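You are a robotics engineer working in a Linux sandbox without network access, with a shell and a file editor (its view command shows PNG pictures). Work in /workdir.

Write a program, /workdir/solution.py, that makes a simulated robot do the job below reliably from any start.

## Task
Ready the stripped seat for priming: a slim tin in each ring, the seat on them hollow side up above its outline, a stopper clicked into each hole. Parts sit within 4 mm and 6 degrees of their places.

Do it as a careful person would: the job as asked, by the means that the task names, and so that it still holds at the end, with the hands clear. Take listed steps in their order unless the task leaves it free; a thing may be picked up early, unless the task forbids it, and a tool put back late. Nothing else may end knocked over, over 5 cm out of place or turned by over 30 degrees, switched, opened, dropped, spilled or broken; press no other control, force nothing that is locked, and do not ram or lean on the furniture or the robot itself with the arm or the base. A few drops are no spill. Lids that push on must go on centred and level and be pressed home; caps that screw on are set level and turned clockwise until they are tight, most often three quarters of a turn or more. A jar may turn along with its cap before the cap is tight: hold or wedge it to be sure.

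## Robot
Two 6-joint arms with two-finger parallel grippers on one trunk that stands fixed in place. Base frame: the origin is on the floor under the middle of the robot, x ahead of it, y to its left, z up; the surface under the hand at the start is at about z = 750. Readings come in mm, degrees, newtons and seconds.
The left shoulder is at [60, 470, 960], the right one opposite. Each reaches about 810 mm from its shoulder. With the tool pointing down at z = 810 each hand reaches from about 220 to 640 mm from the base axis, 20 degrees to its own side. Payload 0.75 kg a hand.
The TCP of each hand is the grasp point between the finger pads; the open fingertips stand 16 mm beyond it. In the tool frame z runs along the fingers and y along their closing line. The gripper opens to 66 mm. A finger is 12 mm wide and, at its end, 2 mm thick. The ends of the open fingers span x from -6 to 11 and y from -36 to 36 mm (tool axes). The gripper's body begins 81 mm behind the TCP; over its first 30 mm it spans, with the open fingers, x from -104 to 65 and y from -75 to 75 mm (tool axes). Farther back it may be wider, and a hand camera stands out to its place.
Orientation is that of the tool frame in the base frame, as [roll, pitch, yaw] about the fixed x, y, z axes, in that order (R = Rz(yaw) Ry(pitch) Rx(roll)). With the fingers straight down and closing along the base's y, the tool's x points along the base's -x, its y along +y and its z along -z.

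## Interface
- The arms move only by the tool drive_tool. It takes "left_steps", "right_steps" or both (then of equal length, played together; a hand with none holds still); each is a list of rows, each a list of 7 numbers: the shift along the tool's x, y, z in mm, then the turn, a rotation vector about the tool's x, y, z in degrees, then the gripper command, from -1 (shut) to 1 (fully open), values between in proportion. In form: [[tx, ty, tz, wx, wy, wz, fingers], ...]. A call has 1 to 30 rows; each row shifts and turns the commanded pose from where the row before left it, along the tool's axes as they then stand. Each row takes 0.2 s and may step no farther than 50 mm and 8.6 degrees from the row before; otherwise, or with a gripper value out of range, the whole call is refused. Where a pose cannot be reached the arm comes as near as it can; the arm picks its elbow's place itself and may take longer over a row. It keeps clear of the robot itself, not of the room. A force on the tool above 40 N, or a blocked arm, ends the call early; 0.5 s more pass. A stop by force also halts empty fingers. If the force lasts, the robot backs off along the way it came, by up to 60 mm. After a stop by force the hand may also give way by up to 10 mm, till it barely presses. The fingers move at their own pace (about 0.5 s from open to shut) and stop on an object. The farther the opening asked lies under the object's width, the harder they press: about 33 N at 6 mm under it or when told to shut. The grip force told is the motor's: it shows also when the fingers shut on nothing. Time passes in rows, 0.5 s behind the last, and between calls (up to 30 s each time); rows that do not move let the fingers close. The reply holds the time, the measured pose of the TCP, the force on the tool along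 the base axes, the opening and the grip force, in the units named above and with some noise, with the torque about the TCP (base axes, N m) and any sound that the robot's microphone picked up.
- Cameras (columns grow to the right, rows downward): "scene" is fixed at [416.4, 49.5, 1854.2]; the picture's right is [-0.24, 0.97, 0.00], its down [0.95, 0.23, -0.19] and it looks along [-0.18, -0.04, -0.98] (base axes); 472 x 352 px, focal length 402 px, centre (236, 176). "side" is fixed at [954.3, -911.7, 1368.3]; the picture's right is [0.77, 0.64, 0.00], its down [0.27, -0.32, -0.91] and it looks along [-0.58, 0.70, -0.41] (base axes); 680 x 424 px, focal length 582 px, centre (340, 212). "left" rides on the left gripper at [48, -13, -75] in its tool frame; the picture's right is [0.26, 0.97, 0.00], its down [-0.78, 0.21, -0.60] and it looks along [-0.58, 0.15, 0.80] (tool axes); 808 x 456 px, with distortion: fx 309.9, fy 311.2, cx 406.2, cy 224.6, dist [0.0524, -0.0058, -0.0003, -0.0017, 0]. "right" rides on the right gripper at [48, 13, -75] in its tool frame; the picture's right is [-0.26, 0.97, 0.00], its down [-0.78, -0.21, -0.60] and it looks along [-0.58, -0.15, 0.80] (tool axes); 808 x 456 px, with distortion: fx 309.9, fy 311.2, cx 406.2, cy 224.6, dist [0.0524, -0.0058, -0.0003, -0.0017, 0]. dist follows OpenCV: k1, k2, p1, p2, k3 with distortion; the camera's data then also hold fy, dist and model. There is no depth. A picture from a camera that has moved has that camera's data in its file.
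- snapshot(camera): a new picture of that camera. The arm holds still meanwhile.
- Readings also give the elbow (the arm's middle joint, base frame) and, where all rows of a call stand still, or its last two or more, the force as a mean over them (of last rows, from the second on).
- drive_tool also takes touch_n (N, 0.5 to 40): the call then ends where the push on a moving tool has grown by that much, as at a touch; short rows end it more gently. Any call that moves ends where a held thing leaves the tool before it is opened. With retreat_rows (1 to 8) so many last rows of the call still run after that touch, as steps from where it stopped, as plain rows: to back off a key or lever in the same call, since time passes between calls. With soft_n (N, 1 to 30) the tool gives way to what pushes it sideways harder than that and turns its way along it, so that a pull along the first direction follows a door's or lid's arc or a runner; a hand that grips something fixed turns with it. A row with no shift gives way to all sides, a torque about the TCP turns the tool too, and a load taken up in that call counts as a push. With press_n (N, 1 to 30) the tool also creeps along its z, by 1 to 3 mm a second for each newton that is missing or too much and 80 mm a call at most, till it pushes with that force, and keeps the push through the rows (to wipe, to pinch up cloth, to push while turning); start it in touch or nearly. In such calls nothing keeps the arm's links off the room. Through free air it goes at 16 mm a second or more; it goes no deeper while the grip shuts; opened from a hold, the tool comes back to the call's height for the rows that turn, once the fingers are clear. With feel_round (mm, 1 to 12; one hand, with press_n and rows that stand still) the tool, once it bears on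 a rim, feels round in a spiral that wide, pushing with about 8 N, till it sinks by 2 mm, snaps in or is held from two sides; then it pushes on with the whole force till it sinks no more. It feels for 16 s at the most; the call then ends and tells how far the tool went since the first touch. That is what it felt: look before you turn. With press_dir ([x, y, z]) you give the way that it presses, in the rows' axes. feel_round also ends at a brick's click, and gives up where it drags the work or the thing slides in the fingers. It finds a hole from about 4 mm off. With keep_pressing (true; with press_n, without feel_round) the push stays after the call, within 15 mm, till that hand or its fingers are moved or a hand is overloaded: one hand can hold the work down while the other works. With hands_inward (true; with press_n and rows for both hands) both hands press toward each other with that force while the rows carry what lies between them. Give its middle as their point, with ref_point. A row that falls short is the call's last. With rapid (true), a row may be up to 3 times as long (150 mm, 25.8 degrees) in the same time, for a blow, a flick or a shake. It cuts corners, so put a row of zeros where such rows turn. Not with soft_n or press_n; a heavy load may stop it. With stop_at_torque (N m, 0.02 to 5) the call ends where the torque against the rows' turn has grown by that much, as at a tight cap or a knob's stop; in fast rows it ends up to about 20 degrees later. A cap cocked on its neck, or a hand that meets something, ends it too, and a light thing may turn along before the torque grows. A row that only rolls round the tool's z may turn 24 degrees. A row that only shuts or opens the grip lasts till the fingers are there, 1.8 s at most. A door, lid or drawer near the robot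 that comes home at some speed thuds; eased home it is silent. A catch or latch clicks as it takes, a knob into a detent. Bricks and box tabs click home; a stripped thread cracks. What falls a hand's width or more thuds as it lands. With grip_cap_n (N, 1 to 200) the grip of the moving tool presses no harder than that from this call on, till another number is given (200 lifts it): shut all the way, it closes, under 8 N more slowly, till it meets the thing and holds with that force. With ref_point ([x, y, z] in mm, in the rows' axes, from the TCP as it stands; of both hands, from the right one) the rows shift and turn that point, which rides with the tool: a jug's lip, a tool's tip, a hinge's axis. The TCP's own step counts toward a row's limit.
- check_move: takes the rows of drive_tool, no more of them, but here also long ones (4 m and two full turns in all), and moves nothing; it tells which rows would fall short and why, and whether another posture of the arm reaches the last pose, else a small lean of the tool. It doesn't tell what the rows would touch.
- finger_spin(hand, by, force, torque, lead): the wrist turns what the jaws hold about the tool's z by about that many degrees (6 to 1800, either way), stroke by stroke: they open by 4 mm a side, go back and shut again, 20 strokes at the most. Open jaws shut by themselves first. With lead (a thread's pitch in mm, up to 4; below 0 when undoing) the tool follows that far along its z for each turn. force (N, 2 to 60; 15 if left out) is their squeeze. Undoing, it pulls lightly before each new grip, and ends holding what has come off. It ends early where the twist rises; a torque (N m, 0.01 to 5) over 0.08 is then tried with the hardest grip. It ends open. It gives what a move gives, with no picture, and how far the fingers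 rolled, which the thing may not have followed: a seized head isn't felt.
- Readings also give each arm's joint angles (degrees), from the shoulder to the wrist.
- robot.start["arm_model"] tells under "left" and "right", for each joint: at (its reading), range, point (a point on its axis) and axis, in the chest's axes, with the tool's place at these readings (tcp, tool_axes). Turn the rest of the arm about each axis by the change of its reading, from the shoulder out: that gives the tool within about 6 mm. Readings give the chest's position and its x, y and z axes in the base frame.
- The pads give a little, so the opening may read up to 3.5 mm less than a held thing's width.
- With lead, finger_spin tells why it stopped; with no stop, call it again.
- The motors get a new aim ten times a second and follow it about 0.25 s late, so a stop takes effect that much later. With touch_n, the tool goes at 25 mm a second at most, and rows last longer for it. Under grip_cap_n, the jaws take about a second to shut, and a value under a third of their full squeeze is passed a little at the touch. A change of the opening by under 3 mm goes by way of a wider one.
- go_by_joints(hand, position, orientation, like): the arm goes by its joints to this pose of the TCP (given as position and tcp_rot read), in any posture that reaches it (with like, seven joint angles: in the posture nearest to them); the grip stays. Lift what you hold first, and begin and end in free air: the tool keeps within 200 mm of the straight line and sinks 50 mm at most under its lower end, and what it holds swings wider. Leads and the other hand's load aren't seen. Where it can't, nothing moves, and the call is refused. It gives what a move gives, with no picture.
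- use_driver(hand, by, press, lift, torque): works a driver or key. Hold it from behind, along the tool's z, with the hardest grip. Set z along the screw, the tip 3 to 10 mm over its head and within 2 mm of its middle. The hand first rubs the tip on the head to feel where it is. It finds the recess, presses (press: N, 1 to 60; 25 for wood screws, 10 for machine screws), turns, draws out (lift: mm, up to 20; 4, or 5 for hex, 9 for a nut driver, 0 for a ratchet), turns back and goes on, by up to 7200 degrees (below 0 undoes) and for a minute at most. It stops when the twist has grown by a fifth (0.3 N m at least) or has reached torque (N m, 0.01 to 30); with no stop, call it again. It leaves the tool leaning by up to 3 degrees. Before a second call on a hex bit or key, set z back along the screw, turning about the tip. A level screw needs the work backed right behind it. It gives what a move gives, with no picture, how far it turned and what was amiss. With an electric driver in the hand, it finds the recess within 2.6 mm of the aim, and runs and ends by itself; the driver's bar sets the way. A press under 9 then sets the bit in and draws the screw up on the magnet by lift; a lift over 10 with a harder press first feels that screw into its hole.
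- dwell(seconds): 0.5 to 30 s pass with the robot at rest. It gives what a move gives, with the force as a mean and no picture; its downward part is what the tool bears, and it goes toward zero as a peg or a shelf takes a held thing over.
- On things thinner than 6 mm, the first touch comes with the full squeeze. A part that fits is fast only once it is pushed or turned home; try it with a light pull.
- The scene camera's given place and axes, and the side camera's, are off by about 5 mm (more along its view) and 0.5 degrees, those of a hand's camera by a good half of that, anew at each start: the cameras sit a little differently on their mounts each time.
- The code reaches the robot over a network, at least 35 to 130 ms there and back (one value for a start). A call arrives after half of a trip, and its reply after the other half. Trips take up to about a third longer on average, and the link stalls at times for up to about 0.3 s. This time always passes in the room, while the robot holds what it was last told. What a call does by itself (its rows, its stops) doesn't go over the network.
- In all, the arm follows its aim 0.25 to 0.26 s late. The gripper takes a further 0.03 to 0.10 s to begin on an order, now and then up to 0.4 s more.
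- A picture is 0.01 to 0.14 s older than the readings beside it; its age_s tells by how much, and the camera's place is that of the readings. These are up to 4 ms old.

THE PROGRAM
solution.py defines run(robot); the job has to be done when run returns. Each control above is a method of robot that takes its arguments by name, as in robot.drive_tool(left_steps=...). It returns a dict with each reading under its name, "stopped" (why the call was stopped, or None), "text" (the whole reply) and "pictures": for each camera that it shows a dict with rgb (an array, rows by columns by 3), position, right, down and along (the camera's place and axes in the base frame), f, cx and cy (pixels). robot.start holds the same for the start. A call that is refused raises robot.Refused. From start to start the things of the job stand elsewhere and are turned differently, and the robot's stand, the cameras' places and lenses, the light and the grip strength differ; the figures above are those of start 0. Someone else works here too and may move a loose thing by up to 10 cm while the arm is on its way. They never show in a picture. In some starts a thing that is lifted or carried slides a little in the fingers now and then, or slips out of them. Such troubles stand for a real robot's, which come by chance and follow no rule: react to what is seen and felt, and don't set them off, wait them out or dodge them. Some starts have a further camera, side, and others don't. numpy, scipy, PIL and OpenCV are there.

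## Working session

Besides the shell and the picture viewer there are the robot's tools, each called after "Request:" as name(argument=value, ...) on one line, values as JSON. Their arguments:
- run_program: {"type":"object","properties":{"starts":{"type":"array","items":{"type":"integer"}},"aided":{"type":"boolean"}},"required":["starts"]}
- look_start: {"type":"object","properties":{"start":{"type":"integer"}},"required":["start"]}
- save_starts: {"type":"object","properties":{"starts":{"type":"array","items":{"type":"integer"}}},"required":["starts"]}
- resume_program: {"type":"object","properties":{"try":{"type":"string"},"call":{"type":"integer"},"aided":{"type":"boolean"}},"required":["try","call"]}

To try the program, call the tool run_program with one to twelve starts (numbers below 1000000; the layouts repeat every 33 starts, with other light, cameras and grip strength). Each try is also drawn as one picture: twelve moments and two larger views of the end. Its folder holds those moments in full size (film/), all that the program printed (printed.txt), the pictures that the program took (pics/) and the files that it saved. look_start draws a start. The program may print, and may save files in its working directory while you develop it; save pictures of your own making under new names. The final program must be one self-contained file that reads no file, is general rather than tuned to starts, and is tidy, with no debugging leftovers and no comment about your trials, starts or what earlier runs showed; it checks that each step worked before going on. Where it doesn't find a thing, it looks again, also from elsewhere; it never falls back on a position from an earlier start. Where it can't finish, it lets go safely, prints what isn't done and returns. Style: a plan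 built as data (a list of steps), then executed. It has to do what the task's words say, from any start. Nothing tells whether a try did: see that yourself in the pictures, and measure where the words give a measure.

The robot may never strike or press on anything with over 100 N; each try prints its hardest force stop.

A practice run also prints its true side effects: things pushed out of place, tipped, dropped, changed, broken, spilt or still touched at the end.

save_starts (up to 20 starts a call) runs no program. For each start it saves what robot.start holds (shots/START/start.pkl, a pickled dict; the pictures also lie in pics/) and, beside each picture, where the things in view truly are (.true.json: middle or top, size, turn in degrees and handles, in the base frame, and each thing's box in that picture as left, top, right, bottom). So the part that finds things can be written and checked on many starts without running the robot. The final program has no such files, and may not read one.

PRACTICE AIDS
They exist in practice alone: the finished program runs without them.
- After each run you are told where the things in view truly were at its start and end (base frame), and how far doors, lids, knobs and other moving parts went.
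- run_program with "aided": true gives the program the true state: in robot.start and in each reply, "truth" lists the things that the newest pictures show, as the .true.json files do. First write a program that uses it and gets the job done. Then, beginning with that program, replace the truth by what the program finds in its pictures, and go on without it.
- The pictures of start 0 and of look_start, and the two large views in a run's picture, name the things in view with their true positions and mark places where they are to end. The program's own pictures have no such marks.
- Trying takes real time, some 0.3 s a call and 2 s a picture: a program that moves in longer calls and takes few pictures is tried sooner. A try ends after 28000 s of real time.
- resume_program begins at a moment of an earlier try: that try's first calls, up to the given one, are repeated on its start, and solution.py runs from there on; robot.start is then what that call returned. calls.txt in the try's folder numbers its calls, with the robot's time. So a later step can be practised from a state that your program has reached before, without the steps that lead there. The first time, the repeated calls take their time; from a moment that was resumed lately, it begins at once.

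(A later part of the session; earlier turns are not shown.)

```bash
cd /workdir && ls && wc -l src/*.py && cat build.sh
```

```text
again.py
ba_board.pkl
ba_board.py
ba_fing.pkl
ba_fing.py
ba_seat.py
ba_seat2.py
build.sh
fake.py
fit0.py
hv.py
k1.py
k2.py
k3.py
k4.py
kin0.py
kin1.py
kin2.py
kin3.py
lib.py
lst.py
mont.py
p.py
p1.py
p2.py
p3.py
p4.py
p5.py
p6.py
p7.py
p8.py
p_common.py
pics
probe_head.py
rp.py
runs
sh.py
shots
solution.py
src
st14.py
st15.py
start0
state.py
t1.py
t2.py
t3.py
t4.py
t5.py
t6.py
t7.py
util.py
v
  113 src/a_geometry.py
  237 src/b_pictures.py
  144 src/c_models.py
  303 src/d_arm.py
   62 src/dev.py
  147 src/e_room.py
  130 src/f_sight.py
  329 src/g_plans.py
  313 src/h_job.py
  250 src/i_steps.py
 2028 total
#!/bin/bash
# build.sh [extra.py] : library + logging (+ extra) -> solution.py ; lib.py is the importable library
cd /workdir; cat src/[a-z]_*.py > lib.py; cat lib.py src/dev.py $1 > solution.py
```

```bash
cd /workdir && cat src/a_geometry.py src/b_pictures.py
```

```text
import collections
import contextlib
import copy
import itertools

import cv2
import numpy as np
from scipy.linalg import block_diag
from scipy.spatial.distance import cdist
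from scipy.spatial.transform import Rotation

# ---------------------------------------------------------------- geometry
# Poses are 4 x 4 matrices in millimetres. Places are kept in the board's frame:
# origin in the middle of its top face, z up, y from the outline's nose to its rear.

X, Y, Z = np.eye(3)


class Trouble(Exception):
    """A step did not work out."""


def expect(condition, otherwise):
    if not condition:
        raise Trouble(otherwise)


def unit(v):
    v = np.asarray(v, float)
    return v / np.maximum(np.linalg.norm(v, axis=-1, keepdims=True), 1e-12)


def norm(v):
    return float(np.linalg.norm(v))


def cross(a, b):
    return np.array([a[1] * b[2] - a[2] * b[1], a[2] * b[0] - a[0] * b[2], a[0] * b[1] - a[1] * b[0]])


def turn(rotvec):
    return cv2.Rodrigues(np.asarray(rotvec, float))[0]


def about(axis, degrees):
    return turn(np.asarray(axis) * np.radians(degrees))


def rotvec(R):
    skew = np.array([R[2, 1] - R[1, 2], R[0, 2] - R[2, 0], R[1, 0] - R[0, 1]]) / 2
    sin, cos = norm(skew), (np.trace(R) - 1) / 2
    if cos < -0.9:
        return Rotation.from_matrix(R).as_rotvec()
    return skew * np.arctan2(sin, cos) / sin if sin > 1e-9 else skew


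def angle(a, b):
    return float(np.degrees(np.arccos(np.clip(unit(a) @ unit(b), -1, 1))))


def pose(p=(0, 0, 0), R=None):
    T = np.eye(4)
    T[:3, 3] = p
    if R is not None:
        T[:3, :3] = R
    return T


def inv(T):
    return pose(-T[:3, :3].T @ T[:3, 3], T[:3, :3].T)


def apply(T, points):
    return np.asarray(points, float) @ T[:3, :3].T + T[:3, 3]


def shifted(T, d):
    return pose(T[:3, 3] + d, T[:3, :3])


def nudged(T, d):
    """T shifted by d[:3] and turned about its own origin by d[3:] (radians), in the outer axes."""
    return pose(T[:3, 3] + d[:3], turn(d[3:6]) @ T[:3, :3])


def gap(A, B):
    """The nudge that takes B to A."""
    return np.concatenate([A[:3, 3] - B[:3, 3], rotvec(A[:3, :3] @ B[:3, :3].T)])


def between(A, B, stride=30.0, twist=7.0):
    """Poses on the straight way from A to B, without A, at most so many millimetres and degrees apart."""
    d = gap(B, A)
    count = int(max(1, np.ceil(norm(d[:3]) / stride), np.ceil(np.degrees(norm(d[3:])) / twist)))
    return [nudged(A, d * k / count) for k in range(1, count + 1)]


def along(p, axis):
    """A pose at p whose z is the given axis."""
    z = unit(axis)
    x = unit(cross(Y if abs(z[1]) < 0.9 else X, z))
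    return pose(p, np.column_stack([x, cross(z, x), z]))


def spread(mm, degrees):
    """Covariance of a nudge."""
    return np.diag(np.r_[np.broadcast_to(mm, 3), np.radians(np.broadcast_to(degrees, 3))] ** 2)


def tool_down(yaw=0.0, lean=0.0):
    """Fingers down, then leaning toward the heading yaw; the camera is on the side they lean away from."""
    return about(Z, yaw) @ about(Y, -lean) @ np.diag([-1.0, 1.0, -1.0])


# ---------------------------------------------------------------- pictures and edge fitting

class Picture:
    """One picture with its lens, its place (T) and channels that depend little on the light."""

    def __init__(self, data):
        self.f = np.array([data["f"], data.get("fy", data["f"])], float)
        self.centre = np.array([data["cx"], data["cy"]], float) - 0.5
        self.dist = np.array(data.get("dist", np.zeros(5)), float)
        u, _, vt = np.linalg.svd(np.array([data["right"], data["down"], data["along"]], float).T)
        self.T = pose(data["position"], u @ vt)
        self.rgb = np.asarray(data["rgb"])[..., :3]
        self.height, self.width = self.rgb.shape[:2]
        soft = cv2.GaussianBlur(self.rgb.astype(np.float32), (0, 0), 0.7) + 8
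        warm, red = np.log(soft[..., 0] / soft[..., 2]), np.log(soft[..., 0] / soft[..., 1])
        self.channel = {"light": np.log(soft.mean(2)), "warm": warm, "red": red,
                        "green": 0.3 * warm - red, "orange": np.minimum(red, 0.42 * warm)}
        self.hidden = np.zeros((self.height, self.width), np.uint8)

    def pixels(self, q):
        """Pixels of points given in the camera's own axes."""
        z = np.maximum(q[..., 2], 1e-3)
        x, y = q[..., 0] / z, q[..., 1] / z
        k1, k2, p1, p2, _ = self.dist
        r = np.minimum(x * x + y * y, 4.0)
        x, y = np.clip(x, -20, 20), np.clip(y, -20, 20)
        grow = 1 + k1 * r + k2 * r * r
        return np.stack([x * grow + 2 * p1 * x * y + p2 * (r + 2 * x * x),
                         y * grow + p1 * (r + 2 * y * y) + 2 * p2 * x * y], -1) * self.f + self.centre

    def project(self, points):
        return self.pixels(apply(inv(self.T), points))

    def ray(self, uv):
        lens = np.array([[self.f[0], 0, self.centre[0]], [0, self.f[1], self.centre[1]], [0, 0, 1]])
        q = cv2.undistortPoints(np.array([[uv]], float), lens, self.dist)[0, 0]
        return unit(self.T[:3, :3] @ np.r_[q, 1.0])

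    def on_level(self, uv, z):
        ray = self.ray(uv)
        return self.T[:3, 3] + ray * (z - self.T[2, 3]) / min(ray[2], -1e-3)

    def sample(self, image, uv):
        flat = np.asarray(uv, np.float32).reshape(-1, 2)
        if len(flat) == 0:
            return np.zeros(np.shape(uv)[:-1], image.dtype)
        grid = np.resize(flat, (-(-len(flat) // 1024), 1024, 2))
        got = cv2.remap(image, grid, None, cv2.INTER_LINEAR, borderMode=cv2.BORDER_REPLICATE)
        return got.ravel()[:len(flat)].reshape(np.shape(uv)[:-1])

    def shows(self, q, hidden=None):
        """Which points, in the camera's axes, are in the picture and not hidden."""
        uv = self.pixels(q)
        inside = (q[..., 2] > 10) & (uv > 3).all(-1) & (uv < [self.width - 4, self.height - 4]).all(-1)
        return inside & (self.sample(self.hidden if hidden is None else hidden, uv) == 0)

    def level_grid(self, low, high, z, cell):
        """A grid of points at the height z, their pixels, and which of them show."""
        xs, ys = np.meshgrid(*(np.arange(a, b, cell) for a, b in zip(low, high)), indexing="ij")
        grid = np.dstack([xs, ys, z + 0 * xs])
        return grid, self.project(grid), self.shows(apply(inv(self.T), grid))

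    def silhouette(self, bodies, margin=0, T=None):
        """Mask of the convex hulls of point sets, whose frame is T as seen from the camera."""
        T = inv(self.T) if T is None else T
        mask = np.zeros_like(self.hidden)
        for points in bodies:
            q = apply(T, points)
            if (q[:, 2] > 5).sum() < 3:
                continue
            q[:, 2] = np.maximum(q[:, 2], 5)
            hull = cv2.convexHull(np.clip(self.pixels(q), -4000, 4000).astype(np.float32))
            hull = np.rint(hull).astype(np.int32)
            cv2.fillConvexPoly(mask, hull, 255)
            if margin:
                cv2.polylines(mask, [hull], True, 255, 2 * margin)
        return mask


# How each kind of edge shows: its channel, its form, and the contrast that counts as seen.
# A step rises toward the sample's "across" direction; a band is lower than both its sides.
KINDS = {"line": ("light", "band", 0.06), "steel": ("warm", "band", 0.15), "brighter": ("light", "step", 0.15),
         "warmer": ("warm", "step", 0.08), "orange": ("orange", "step", 0.06), "greener": ("green", "step", 0.03),
         "any": (None, "change", 0.07)}
GAINS = (("light", 0.4), ("warm", 0.7), ("red", 1.3))


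class Edges:
    """Samples on a thing's edges: place, direction along and across, kind and width."""

    def __init__(self, points, tangents, across, kind, width=0.0):
        self.points = np.asarray(points, float)
        count = len(self.points)
        self.tangents = unit(np.broadcast_to(tangents, (count, 3)))
        self.across = unit(np.broadcast_to(across, (count, 3)))
        self.kind = np.broadcast_to(kind, count)
        self.width = np.broadcast_to(width, count)

    def __getitem__(self, keep):
        return Edges(self.points[keep], self.tangents[keep], self.across[keep], self.kind[keep], self.width[keep])

    def __add__(self, other):
        return Edges(*(np.concatenate([getattr(self, name), getattr(other, name)])
                       for name in ("points", "tangents", "across", "kind", "width")))


def circle(centre, radius, count, kind, width=0.0, outward=1):
    a = np.linspace(0, 2 * np.pi, count, endpoint=False)
    out = np.column_stack([np.cos(a), np.sin(a), 0 * a])
    return Edges(np.asarray(centre) + radius * out, np.cross(Z, out), outward * out, kind, width)


def segment(a, b, count, across, kind):
    return Edges(np.linspace(a, b, count), np.subtract(b, a), across, kind)


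class Scan:
    """The contrast of a model's edges, scanned across each of them in one picture."""

    def __init__(self, picture, edges, seen_as, hidden, reach, step):
        q = apply(seen_as, edges.points)
        keep = picture.shows(q, hidden)
        edges, q, R = edges[keep], q[keep], seen_as[:3, :3]
        self.picture, self.points, self.kind = picture, edges.points, edges.kind
        self.uv = picture.pixels(q)
        tangent = unit(picture.pixels(q + 0.1 * edges.tangents @ R.T) - self.uv)
        normal = tangent[:, ::-1] * [-1, 1]
        scale = 10 * ((picture.pixels(q + 0.1 * edges.across @ R.T) - self.uv) * normal).sum(1)
        self.normal = normal * np.where(scale < 0, -1, 1)[:, None]
        self.offsets = np.arange(-reach, reach + 1e-6, step)
        self.contrast = np.zeros((len(q), len(self.offsets)), np.float32)
        for kind in set(edges.kind):
            some = edges.kind == kind
            self.contrast[some] = self.profile(some, np.maximum(edges.width * abs(scale) / 2, 1.0)[some], *KINDS[kind])
        path = self.uv[:, None] + self.normal[:, None] * self.offsets[:, None]
        self.contrast[picture.sample(picture.hidden if hidden is None else hidden, path) > 0] = 0

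    def profile(self, some, half, channel, form, least):
        def rise(name, at):
            path = self.uv[some][:, None] + self.normal[some][:, None] * (self.offsets + at[:, None])[..., None]
            image, normal = self.picture.channel[name], self.normal[some][:, None]
            return self.picture.sample(image, path + normal) - self.picture.sample(image, path - normal)

        if form == "band":
            into, out = -rise(channel, -half), rise(channel, half)
            return np.minimum(into + out, 6 * np.minimum(into, out)) / least
        if form == "step":
            return rise(channel, 0 * half) / least
        return np.sqrt(sum((gain * rise(name, 0 * half)) ** 2 for name, gain in GAINS)) / least

    def moves(self, seen_as):
        """How far each sample lies along its scan line when the thing is seen so."""
        return ((self.picture.pixels(apply(seen_as, self.points)) - self.uv) * self.normal).sum(1)

    def peaks(self):
        """For each sample the offset of its best edge, nearer ones preferred, and whether there is one."""
        c, t = self.contrast, self.offsets
        top = (c[:, 1:-1] >= c[:, :-2]) & (c[:, 1:-1] >= c[:, 2:]) & (c[:, 1:-1] > 1)
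        i = np.argmax(top * np.sqrt(np.maximum(c[:, 1:-1], 0)) / (1 + (t[1:-1] / t[-1]) ** 2), 1) + 1
        rows = np.arange(len(c))
        before, at, after = c[rows, i - 1], c[rows, i], c[rows, i + 1]
        fine = np.clip(0.5 * (before - after) / np.minimum(before - 2 * at + after, -1e-6), -1, 1)
        return t[i] + fine * (t[1] - t[0]), top.any(1)


class Fit:
    """Fits unknowns x, with mean 0 and covariance prior, so that models lie on their edges.

    Each term is (picture, model, seen_as, hidden): seen_as(x) is the model's pose in the camera's
    axes, model(eye) gives the edges that show from a point in the model's frame, and hidden is
    a mask of what is covered, or None for the picture's own.
    """

    def __init__(self, terms, prior, noise=1.0):
        self.terms, self.prior, self.noise = terms, prior, noise
        self.x, self.cov = np.zeros(len(prior)), prior
        self.found, self.share = np.zeros(len(terms), int), np.zeros(len(terms))
        scans = self.scan(1, 1)
        if sum(len(s.points) for s in scans) < 6:
            return
        slope = self.slopes(scans)
        reach = min(3 * np.percentile(np.sqrt(((slope @ prior) * slope).sum(1)), 80), 70)
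        scale = 1.0
        while reach > 5:
            self.search(np.ceil(reach), scale)
            reach, scale = reach / 3, scale / 3
        for reach in (5, 3.5, 2.5, 2.5):
            self.refine(reach)

    def scan(self, reach, step):
        views = [seen_as(self.x) for _, _, seen_as, _ in self.terms]
        return [Scan(picture, model(inv(view)[:3, 3]), view, hidden, reach, step)
                for (picture, model, _, hidden), view in zip(self.terms, views)]

    def moves(self, scans, x):
        return np.concatenate([s.moves(term[2](x)) for s, term in zip(scans, self.terms)])

    def slopes(self, scans):
        steps = 0.01 * np.sqrt(np.diag(self.prior))
        return np.column_stack([self.moves(scans, self.x + d) / h for d, h in zip(np.diag(steps), steps)])

    def search(self, reach, scale):
        """Random search, narrowing down, for the unknowns that put most samples on edges."""
        scans = self.scan(reach, 1.0)
        contrast = np.vstack([s.contrast for s in scans])
        if len(contrast) < 6:
            return
        merit = cv2.GaussianBlur(np.clip(contrast / 3, 0, 1), (9, 1), float(np.clip(reach / 20, 0.7, 2.0)))
        merit = np.pad(merit - merit.mean(1, keepdims=True), ((0, 0), (1, 1)))
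        root = np.linalg.cholesky(self.prior)
        slope, here = self.slopes(scans) @ root, np.linalg.solve(root, self.x)
        rng = np.random.default_rng(0)
        tries = np.vstack([0 * here, scale * rng.normal(size=(4000, len(here)))])
        for round_ in range(7):
            at = np.clip(np.rint(tries @ slope.T + reach + 1).astype(int), 0, merit.shape[1] - 1)
            score = merit[np.arange(len(merit)), at].sum(1) - 0.5 * ((tries + here) ** 2).sum(1)
            best = tries[np.argsort(-score)[:40]]
            jitter = rng.normal(size=(1000, len(here))) * scale * 0.3 * 0.7 ** round_
            tries = np.vstack([best, np.repeat(best, 25, 0) + jitter])
        self.x = self.x + root @ best[0]

    def refine(self, reach):
        scans = self.scan(reach, 0.5)
        if sum(len(s.points) for s in scans) < 6:
            return
        wanted, seen = (np.concatenate(part) for part in zip(*(s.peaks() for s in scans)))
        slope, stiff, d = self.slopes(scans), np.linalg.inv(self.prior), 0 * self.x
        for _ in range(5):
            weight = seen / (1 + ((wanted - slope @ d) / (reach / 4)) ** 2) / self.noise ** 2
            self.cov = np.linalg.inv(slope.T @ (slope * weight[:, None]) + stiff)
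            d = self.cov @ (slope.T @ (weight * wanted) - stiff @ self.x)
        self.x = self.x + d
        good = np.split(seen & (abs(wanted - slope @ d) < 1.2), np.cumsum([len(s.points) for s in scans])[:-1])
        self.found = np.array([g.sum() for g in good])
        self.share = np.array([g.sum() / max(len(g), 1) for g in good])
```

```bash
cd /workdir && cat src/c_models.py src/d_arm.py
```

```text
# ---------------------------------------------------------------- the things' shapes

def saddle(grow, z, count):
    """Points, tangents and outward normals of the seat's contour, grown by so many millimetres."""
    (rear_y, rear_r), (nose_y, nose_r) = SADDLE
    rear_r, nose_r = rear_r + grow, nose_r + grow
    slant = np.arcsin((rear_r - nose_r) / (rear_y - nose_y))
    ends = np.cumsum([rear_r * (np.pi / 2 + slant), (rear_y - nose_y) * np.cos(slant), nose_r * (np.pi / 2 - slant)])
    s = (np.arange(count) + 0.5) / count * 2 * ends[2] - ends[2]
    a = np.interp(abs(s), [0, *ends], [0, np.pi / 2 + slant, np.pi / 2 + slant, np.pi]) * np.sign(s)
    out = np.column_stack([np.sin(a), np.cos(a), 0 * a])
    radius = np.interp(abs(s), ends[:2], [rear_r, nose_r])
    points = out * radius[:, None] + np.outer(np.interp(abs(s), ends[:2], [rear_y, nose_y]), Y) + z * Z
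    return points, np.cross(Z, out), out


def saddle_distance(points):
    """Distance beyond the seat's contour, seen from above."""
    (rear_y, rear_r), (nose_y, nose_r) = SADDLE
    sin = (rear_r - nose_r) / (rear_y - nose_y)
    x, y = abs(points[:, 0]), points[:, 1]
    at = np.clip(y + x * sin / np.sqrt(1 - sin ** 2), nose_y, rear_y)
    return np.hypot(x, y - at) - nose_r - sin * (at - nose_y)


def drum(radius, z0, z1, count=16):
    return np.vstack([circle([0, 0, z], radius, count, "any").points for z in (z0, z1)])


def box(low, high):
    return np.array([[x, y, z] for x in (low[0], high[0]) for y in (low[1], high[1]) for z in (low[2], high[2])], float)


SADDLE = ((59.8, 94.2), (-113.6, 40.4))     # the two circles that the seat's contour wraps: y, radius
OUTLINE = np.array([0.0, -85.0, 0.0])
RINGS = np.array([[0.0, -163.0, 0.0], [0.0, -27.0, 0.0]])
RING_RADIUS, RING_HEIGHT = 31.5, 8.0
RACK = np.array([[-58.3, y, 10.0] for y in (-391.3, -343.3, -295.3)])
BOARD_HALF, BENCH = np.array([109.0, 418.0]), -9.0
BENCH_IN_BASE = 750.0
RACK_HALF = np.array([13.0, 72.0])
TIN_RADIUS, TIN_HEIGHT = 28.0, 92.0
TIN_BANDS = (8.0, 19.0, 25.0, 84.0)     # heights of the label's lower edge, its pale stripe, and its upper edge
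STOPPER_RADIUS, STOPPER_HEIGHT, STEM = 7.0, 26.0, 4.7
STOPPER_PROFILE = [(2.8, 0), (3.1, 4.7), (7.0, 4.8), (7.0, 7.0), (5.5, 8.0), (5.5, 20.5), (6.25, 22.0), (6.25, 25.0), (5.5, 26.0)]
SEAT_HEIGHT, SEAT_WALL, SEAT_FLOOR = 16.0, 4.0, 3.8
SEAT_WEIGHT_AT = np.array([0.0, 12.0, 0.0])
HOLES = np.array([[0.0, -121.5, 7.7], [-58.0, 61.7, 7.7], [58.0, 61.7, 7.7]])


def board_edges():
    points, tangents, out = saddle(0.0, 0.0, 200)
    edges = Edges(points + OUTLINE, tangents, out, "line", 2.0)
    for ring in RINGS:
        edges += circle(ring + RING_HEIGHT * Z, RING_RADIUS, 48, "steel", 4.0)
    for hole in RACK:
        edges += circle(hole, 4.2, 8, "brighter")
    for side in (-1, 1):
        edges += segment([side * BOARD_HALF[0], -240, 0], [side * BOARD_HALF[0], 40, 0], 30, side * X, "warmer")
    return edges


BOARD = board_edges()


def seat_edges(eye):
    """The edges of the seat, hollow side up, that show from the point eye."""
    def over_rim(points):
        sight = eye - points
        return saddle_distance(points + sight * ((SEAT_HEIGHT - points[:, 2]) / sight[:, 2])[:, None]) < -2.5

    edges = Edges(*saddle(0, SEAT_HEIGHT, 120), "any")
    foot = Edges(*saddle(0, 0, 120), "any")
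    edges += foot[(unit(eye - foot.points) * foot.across).sum(1) > 0.3]
    points, tangents, out = saddle(-4.3, SEAT_FLOOR, 120)
    edges += Edges(points, tangents, -out, "brighter")[over_rim(points)]
    for hole in HOLES:
        base = circle([*hole[:2], SEAT_FLOOR], 8.8, 20, "brighter")
        sight = unit(eye - base.points)
        boss = base[(sight * base.across).sum(1) * 3.9 + sight[:, 2] * 3.1 > 0.5]
        boss += circle(hole, 5.7, 16, "brighter", outward=-1) + circle(hole, 3.8, 12, "brighter")
        edges += boss[over_rim(boss.points)]
    return edges


def outline_of(profile, eye, count, kind):
    """The silhouette of a turned shape, whose profile lists radii and heights from its foot up."""
    r, z = np.array(profile, float).T
    normals = unit(np.vstack([[0, -1], np.column_stack([np.diff(z), -np.diff(r)]), [0, 1]]))
    far, bearing, parts = np.hypot(*eye[:2]), np.arctan2(eye[1], eye[0]), []
    for k in range(len(r)):
        rim, (out, up) = circle(z[k] * Z, r[k], count, kind), normals[k] + normals[k + 1]
        parts.append(Edges(rim.points, rim.tangents, -out * rim.across - up * Z, kind))
        out, up = normals[k + 1]
        cos = (out * r[k] - up * (eye[2] - z[k])) / max(out * far, 1e-6)
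        for a in (bearing + np.array([1, -1]) * np.arccos(cos)) if abs(cos) < 1 and k + 1 < len(r) else ():
            way = np.array([np.cos(a), np.sin(a), 0])
            ends = [r[j] * way + z[j] * Z for j in (k, k + 1)]
            parts.append(segment(*ends, 2 + int(norm(ends[1] - ends[0]) * count / (6 * r.max())), -way, kind)[1:-1])
    edges = sum(parts[1:], parts[0])
    p, sight = edges.points[:, None], unit(eye - edges.points)[:, None]
    nearest = -(p * sight)[..., :2].sum(2) / np.maximum((sight[..., :2] ** 2).sum(2), 1e-9)
    steps = np.hstack([nearest, (z - p[..., 2]) / np.where(abs(sight[..., 2]) < 1e-6, 1e-6, sight[..., 2])])
    q = p + sight * steps[..., None]
    inside = np.interp(q[..., 2], np.r_[z[0] - 0.01, z, z[-1] + 0.01], np.r_[0, r, 0]) - np.hypot(q[..., 0], q[..., 1])
    return edges[inside.max(1) < 0.02 * r.max()]


def stopper_edges(eye):
    edges = outline_of(STOPPER_PROFILE, eye, 32, "orange")
    top = circle(STOPPER_HEIGHT * Z, STOPPER_PROFILE[-1][0], 20, "brighter", outward=-1)
    sight = unit(eye - top.points)
    return edges + top[(sight[:, 2] > 0.2) & ((sight * top.across).sum(1) < -0.15)]


def tin_edges(eye):
    edges = outline_of([(TIN_RADIUS, 0), (TIN_RADIUS, TIN_HEIGHT)], eye, 48, "any")
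    on_label = (edges.points[:, 2] > TIN_BANDS[0]) & (edges.points[:, 2] < TIN_BANDS[-1])
    edges.kind = np.where(on_label, "greener", "any")
    for z, way in zip(TIN_BANDS, (1, -1, 1, -1)):
        band = circle(z * Z, TIN_RADIUS, 40, "greener")
        facing = (unit(eye - band.points) * band.across).sum(1) > 0.25
        edges += Edges(band.points, band.tangents, way * Z, "greener")[facing]
    return edges


def finger_edges(opening):
    """The straight edges in the open fingers' silhouettes, in the tool's frame."""
    lines = [([9.1, 3.9, 11.5], [16.9, 19.6, -26.0], 14, [1, 1, 1]),
             ([6.0, 0.0, 15.2], [0.0, 0.0, 15.25], 6, [0, -1, 0.3]),
             ([-1.95, 0.13, 13.16], [-20.07, 5.12, -37.25], 20, [-0.3, -1, 0])]
    parts = [segment((a + opening / 2 * Y) * flip, (b + opening / 2 * Y) * flip, count, across * flip, "brighter")
             for flip in np.array([[1, 1, 1], [1, -1, 1]]) for a, b, count, across in lines]
    return sum(parts[1:], parts[0])


def finger_bodies(opening):
    """Convex pieces of the fingers, in the tool's frame."""
    blade = [[8.2, 0, 15.5], [8.2, 2, 15.5], [-1, 0, 15.5], [-1, 2, 15.5], [22, 30, -50], [22, 0, -50],
             [-29, 0, -62], [-29, 30, -62], [20, 0, -68], [20, 30, -68]]
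    knuckle = [[17 + 11 * np.cos(a), y, -49 + 11 * np.sin(a)] for a in np.linspace(-1.5, 2, 8) for y in (0, 25)]
    return [(np.array(part) + opening / 2 * Y) * [1, side, 1] for part in (blade, knuckle) for side in (1, -1)]


# ---------------------------------------------------------------- the arms

def angle_about(axis, u, v):
    u, v = u - axis * (axis @ u), v - axis * (axis @ v)
    return np.arctan2(axis @ cross(u, v), u @ v)


class Chain:
    """An arm's kinematics as its motors tell them, in the robot's base frame. Angles are radians."""

    def __init__(self, model, chest):
        live = [j for j, (low, high) in enumerate(model["range"]) if high > low]
        self.live = live
        self.at = np.radians(model["at"])[live]
        self.low, self.high = np.radians(model["range"])[live].T
        self.axes = unit(np.array(model["axis"])[live] @ chest[:3, :3].T)
        self.points = apply(chest, np.array(model["point"])[live])
        u, _, vt = np.linalg.svd(np.array(model["tool_axes"]).T)
        self.tool = chest @ pose(model["tcp"], u @ vt)

    def forward(self, q):
        """The tool's pose, and each joint's axis and point."""
        T, axes, points = np.eye(4), [], []
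        for axis, point, change in zip(self.axes, self.points, q - self.at):
            axes.append(T[:3, :3] @ axis)
            points.append(apply(T, point))
            R = turn(axis * change)
            T = T @ pose(point - R @ point, R)
        return T @ self.tool, np.array(axes), np.array(points)

    def inverse(self, T):
        """Joint angles with the elbow up and the wrist bent down; None if T is too far away."""
        a, p = self.axes, self.points
        wrist = apply(T @ inv(self.tool), p[4])
        d = np.zeros(6)
        d[0] = angle_about(a[0], p[4] - p[0], wrist - p[0])
        reach = turn(-a[0] * d[0]) @ (wrist - p[1])
        upper, fore = p[2] - p[1], p[4] - p[2]
        cos = (reach @ reach - upper @ upper - fore @ fore) / (2 * norm(upper) * norm(fore))
        if abs(cos) > 1:
            return None
        d[2] = np.arccos(cos) - angle_about(a[2], upper, fore)
        d[1] = angle_about(a[1], upper + turn(a[2] * d[2]) @ fore, reach)
        rest = (turn(a[0] * d[0]) @ turn(a[1] * d[1]) @ turn(a[2] * d[2])).T @ T[:3, :3] @ self.tool[:3, :3].T
        bend = angle_about(a[4], a[3], a[5])
        wanted = np.radians(angle(a[3], rest @ a[5]))
        d[4] = min((wanted - bend, -wanted - bend), key=lambda change: -(self.at[4] + change))
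        d[3] = angle_about(a[3], turn(a[4] * d[4]) @ a[5], rest @ a[5])
        d[5] = angle_about(a[5], a[4], (turn(a[3] * d[3]) @ turn(a[4] * d[4])).T @ rest @ a[4])
        return (self.at + d + np.pi) % (2 * np.pi) - np.pi


class Arm:
    """One arm with its camera. It learns from the board where its tool truly is, and moves in the board's frame."""

    SLACK = spread(0.7, 0.2)
    FRICTION = np.radians([0.17, 0.95, 0.35, 0.22, 0.3, 0.22])
    STILL = np.radians([0.025, 0.03, 0.04, 0.1, 0.08, 0.15])
    STIFFNESS = np.array([300.0, 310.0, 370.0, 100.0, 100.0, 100.0]) * 1000     # N mm for each radian

    def __init__(self, body, name):
        self.body, self.name = body, name
        self.side = 1 if name == "left" else -1
        start = body.readings
        self.chain = Chain(start["arm_model"][name], pose(start["chest position"], np.array(start["chest axes"]).T))
        self.aim, self.grip = self.read, 1.0
        self.middle, self.friction, self.push = np.zeros(6), self.FRICTION.copy(), np.zeros(6)
        self.mount = inv(self.read) @ Picture(start["pictures"][name]).T
        self.mount_known = False
        self.parked = self.chain.inverse(pose([310, 640 * self.side, 1050], tool_down(25 * self.side)))
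        self.base = np.eye(4)
        self.errors = np.zeros(18)    # nudge of the base, offsets of the joints, nudge of the tool
        self.doubt = np.diag(np.r_[11, 11, 6, np.radians([0.3, 0.3, 0.8, 0.7, 0.7, 0.7, 3, 2, 3]),
                                   0.6, 0.4, 0.5, np.radians([0.15] * 3)] ** 2)
        self.local, self.local_at = np.zeros(6), np.eye(4)
        self.held = None     # the tin or stopper in the hand, in the tool's frame

    def reading(self, what):
        return np.array(self.body.readings[f"{self.name}_{what}"], float)

    @property
    def read(self):
        turned = Rotation.from_euler("xyz", self.reading("tcp_rot"), degrees=True)
        return pose(self.reading("position"), turned.as_matrix())

    @property
    def opening(self):
        return float(self.reading("width"))

    @property
    def q(self):
        told, exact = np.radians(self.reading("joint angles"))[self.chain.live], self.chain.inverse(self.read)
        return told if exact is None or abs(exact - told).max() > 0.02 else exact

    def modelled(self, q, errors):
        T = self.chain.forward(q + errors[6:12])[0]
        return nudged(np.eye(4), errors[:6]) @ self.base @ T @ nudged(np.eye(4), errors[12:])

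    def nearby(self, T):
        """The part of the last measured error that still holds at the pose T."""
        away = gap(T, self.local_at)
        return self.local * np.exp(-(norm(away[:3]) / 150) ** 2 - (norm(away[3:]) / 0.5) ** 2)

    def place(self, q):
        """Where the tool is in the board's frame when the joints read q."""
        T = self.modelled(q, self.errors)
        return nudged(T, self.nearby(T))

    @property
    def tool(self):
        return self.place(self.q)

    def joints(self, T):
        """The joint readings that put the tool at T, or None if it is too far away."""
        if norm(apply(T, [0, 0, -200]) - apply(self.base, self.chain.points[1])) > 640:
            return None
        T = nudged(T, -self.nearby(T)) @ inv(nudged(np.eye(4), self.errors[12:]))
        q = self.chain.inverse(inv(nudged(np.eye(4), self.errors[:6]) @ self.base) @ T)
        return None if q is None else q - self.errors[6:12]

    def strain(self, q):
        """How awkward a posture is: 0 for an easy one, infinite for one that must not be used."""
        if q is None:
            return np.inf
        low, easy_low = np.array([[-120, -85, 23, -125, 14, -165], [-100, -70, 48, -80, 32, -130]])
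        high, easy_high = np.array([[120, 65, 165, 125, 118, 165], [100, 54, 150, 80, 105, 130]])
        q = np.degrees(q)
        over = np.maximum((easy_low - q) / (easy_low - low), (q - easy_high) / (high - easy_high))
        return np.inf if over.max() > 1 else float((np.maximum(over, 0) ** 2).sum())

    def heading(self, point):
        way = np.asarray(point) - apply(self.base, self.chain.points[1])
        return float(np.degrees(np.arctan2(way[1], way[0])))

    # -- seeing

    def snap(self):
        picture = self.body.snap(self.name)
        picture.T = self.tool @ self.mount
        picture.hidden = picture.silhouette(finger_bodies(self.opening), 4, inv(self.mount))
        return picture

    def find_mount(self, picture):
        """Finds how the camera sits on the hand, from a picture of the open fingers."""
        edges = finger_edges(self.opening)
        fit = Fit([(picture, lambda eye: edges, lambda x: inv(nudged(self.mount, x)), 0 * picture.hidden)],
                  spread([2.5, 2.5, 3.5], 0.25), 0.7)
        if fit.share[0] > 0.7:
            self.mount, self.mount_known = nudged(self.mount, fit.x), True

    def locate(self, picture, covers=(), seat=None, unsure=None):
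        """Places a new picture by the board in it, and learns the arm's errors from that.

        A seat, whose pose has the covariance unsure, is fitted along. Returns the fit, or None if it failed.
        """
        q = self.q
        guess = self.modelled(q, self.errors)
        steps = 0.01 * np.sqrt(np.diag(self.doubt))
        slope = np.column_stack([gap(self.modelled(q, self.errors + d), guess) / h for d, h in zip(np.diag(steps), steps)])
        prior = slope @ self.doubt @ slope.T + self.SLACK
        hidden = picture.hidden | picture.silhouette(covers, 6)

        def seen(x):
            return inv(nudged(guess, x) @ self.mount)

        if seat is None:
            fit = Fit([(picture, lambda eye: BOARD, seen, hidden)], prior)
        else:
            fit = Fit([(picture, lambda eye: BOARD, seen, hidden | picture.silhouette([seat.hull()], 8)),
                       (picture, seat_edges, lambda x: seen(x) @ nudged(seat.T, x[6:]), hidden)], block_diag(prior, unsure))
        x, cov = fit.x[:6], fit.cov[:6, :6]
        if fit.found[-1] < 30 or fit.share[-1] < 0.4 or x @ np.linalg.solve(prior, x) > 60:
            return None
        gain = self.doubt @ slope.T @ np.linalg.inv(prior)
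        self.errors = self.errors + gain @ x
        self.doubt = self.doubt - gain @ (prior - cov) @ gain.T
        self.local_at = nudged(guess, x)
        self.local = gap(self.local_at, self.modelled(q, self.errors))
        picture.T = self.tool @ self.mount
        return fit

    # -- moving

    def anchor(self):
        """After a stop the commanded pose starts anew from where the tool is."""
        self.aim, self.middle, self.push = self.read, np.zeros(6), np.zeros(6)

    def bend(self, q, force):
        """How far the soft joints must be aimed beyond q for the tool to push with this force."""
        T, axes, points = self.chain.forward(q)
        return np.cross(axes, T[:3, 3] - points) @ force / self.STIFFNESS

    def aims(self, path, force):
        """Commanded poses for a path of joint readings, each joint aimed ahead by what its friction takes."""
        q, way, aims, aimed = self.q, np.zeros(6), [], self.chain.inverse(self.aim)
        lead = np.zeros(6) if aimed is None else np.clip(aimed - q - self.push, -3 * self.FRICTION, 3 * self.FRICTION)
        before = self.push
        for k, goal in enumerate(path):
            moves = abs(goal - q) > self.STILL
            way, q = np.where(moves, np.sign(goal - q), way), np.where(moves, goal, q)
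            lead = np.where(way == 0, lead, self.middle + way * self.friction)
            self.push = before + (self.bend(q, force) - before) * (k + 1) / len(path)
            aims.append(self.chain.forward(q + lead + self.push)[0])
        return aims, q, way

    def learn(self, goal, way):
        surprise = np.clip(goal - self.q, -0.015, 0.015) * abs(way)
        surprise[[3, 5]] *= min(1.0, 2 * np.sin(goal[4]) ** 2)
        friction = np.clip(self.friction + 0.15 * way * surprise, 0.5 * self.FRICTION, 1.8 * self.FRICTION)
        self.middle = np.clip(self.middle + 0.55 * surprise - way * (friction - self.friction), -0.02, 0.02)
        self.friction = friction

    def sweep(self, q0, q1, stride=34.0, twist=7.0):
        """A path that takes the joints evenly from q0 to q1."""
        poses = [self.chain.forward(q0 + (q1 - q0) * t)[0] for t in np.linspace(0, 1, 7)]
        steps = [gap(b, a) for a, b in zip(poses, poses[1:])]
        count = int(np.ceil(6 * max(max(norm(d[:3]) / stride, np.degrees(norm(d[3:])) / twist) for d in steps) + 1e-6))
        return [q0 + (q1 - q0) * k / count for k in range(1, count + 1)]

    def path(self, poses):
        path = [self.joints(T) for T in poses]
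        if any(q is None or q[2] < np.radians(17) for q in path):
            raise Trouble(f"the {self.name} arm does not reach that far")
        return path

    def line(self, *goals, stride=20.0, twist=6.0, **options):
        """Moves the tool straight through the goals."""
        poses = [self.tool]
        for goal in goals:
            poses += between(poses[-1], goal, stride, twist)
        return self.body.follow({self: self.path(poses[1:])}, **options)

    def miss(self, T, point=(0, 0, 0)):
        return norm(apply(self.tool, point) - apply(T, point))

    def settle(self, T, within=1.0, point=(0, 0, 0), tries=6, **options):
        """Corrects the tool until a point that rides with it is where the pose T wants it."""
        for _ in range(tries):
            if self.miss(T, point) < within and np.degrees(norm(gap(T, self.tool)[3:])) < 0.6 + within:
                break
            self.body.follow({self: self.path([T])}, **options)
        return self.miss(T, point)

    def open_to(self, opening, **options):
        self.body.open_to([self], opening, **options)


class Body:
    """The link to the robot, with its newest readings."""

    def __init__(self, robot):
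        self.robot, self.readings, self.sounds = robot, dict(robot.start), ""
        self.cameras = list(robot.start["pictures"])
        self.arms = [Arm(self, "left"), Arm(self, "right")]

    def call(self, control, **arguments):
        try:
            reply = getattr(self.robot, control)(**arguments)
        except self.robot.Refused as refusal:
            for arm in self.arms:
                arm.anchor()
            raise Trouble(str(refusal)) from None
        self.readings.update(reply)
        self.sounds += str(reply.get("heard") or "")
        return reply

    def snap(self, camera):
        return Picture(self.call("snapshot", camera=camera)["pictures"][camera])

    def drive(self, aims, rest=0, **options):
        """Leads each arm's commanded pose through its aims. Returns why the robot stopped early, or None."""
        rows = {arm: [] for arm in aims}
        for goals in zip(*aims.values()):
            count = max(len(between(arm.aim, goal, 48.0, 8.4)) for arm, goal in zip(aims, goals))
            for arm, goal in zip(aims, goals):
                way, start = gap(goal, arm.aim), arm.aim
                for k in range(1, count + 1):
                    part = nudged(start, way * k / count)
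                    step, arm.aim = inv(arm.aim) @ part, part
                    rows[arm].append([*map(float, np.r_[step[:3, 3], np.degrees(rotvec(step[:3, :3]))]), arm.grip])
        rows = {f"{arm.name}_steps": some + [[0.0] * 6 + [arm.grip]] * rest for arm, some in rows.items()}
        for first in range(0, max(map(len, rows.values())), 30):
            reply = self.call("drive_tool", **{key: some[first:first + 30] for key, some in rows.items()}, **options)
            if reply["stopped"]:
                for arm in aims:
                    arm.anchor()
                return reply["stopped"]
        return None

    def follow(self, paths, force=(0, 0, 0), free=True, **options):
        """Leads arms along paths of equal length. Moves in free air teach the joints' friction."""
        plans = {arm: arm.aims(path, np.asarray(force, float)) for arm, path in paths.items()}
        stopped = self.drive({arm: plan[0] for arm, plan in plans.items()}, **options)
        if free and not stopped:
            for arm, plan in plans.items():
                arm.learn(*plan[1:])
        return stopped

    def open_to(self, arms, opening, **options):
        for arm in arms:
            arm.grip = float(np.clip(opening / 33 - 1, -1, 1))
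        return self.drive({arm: [] for arm in arms}, 2, **options)
```

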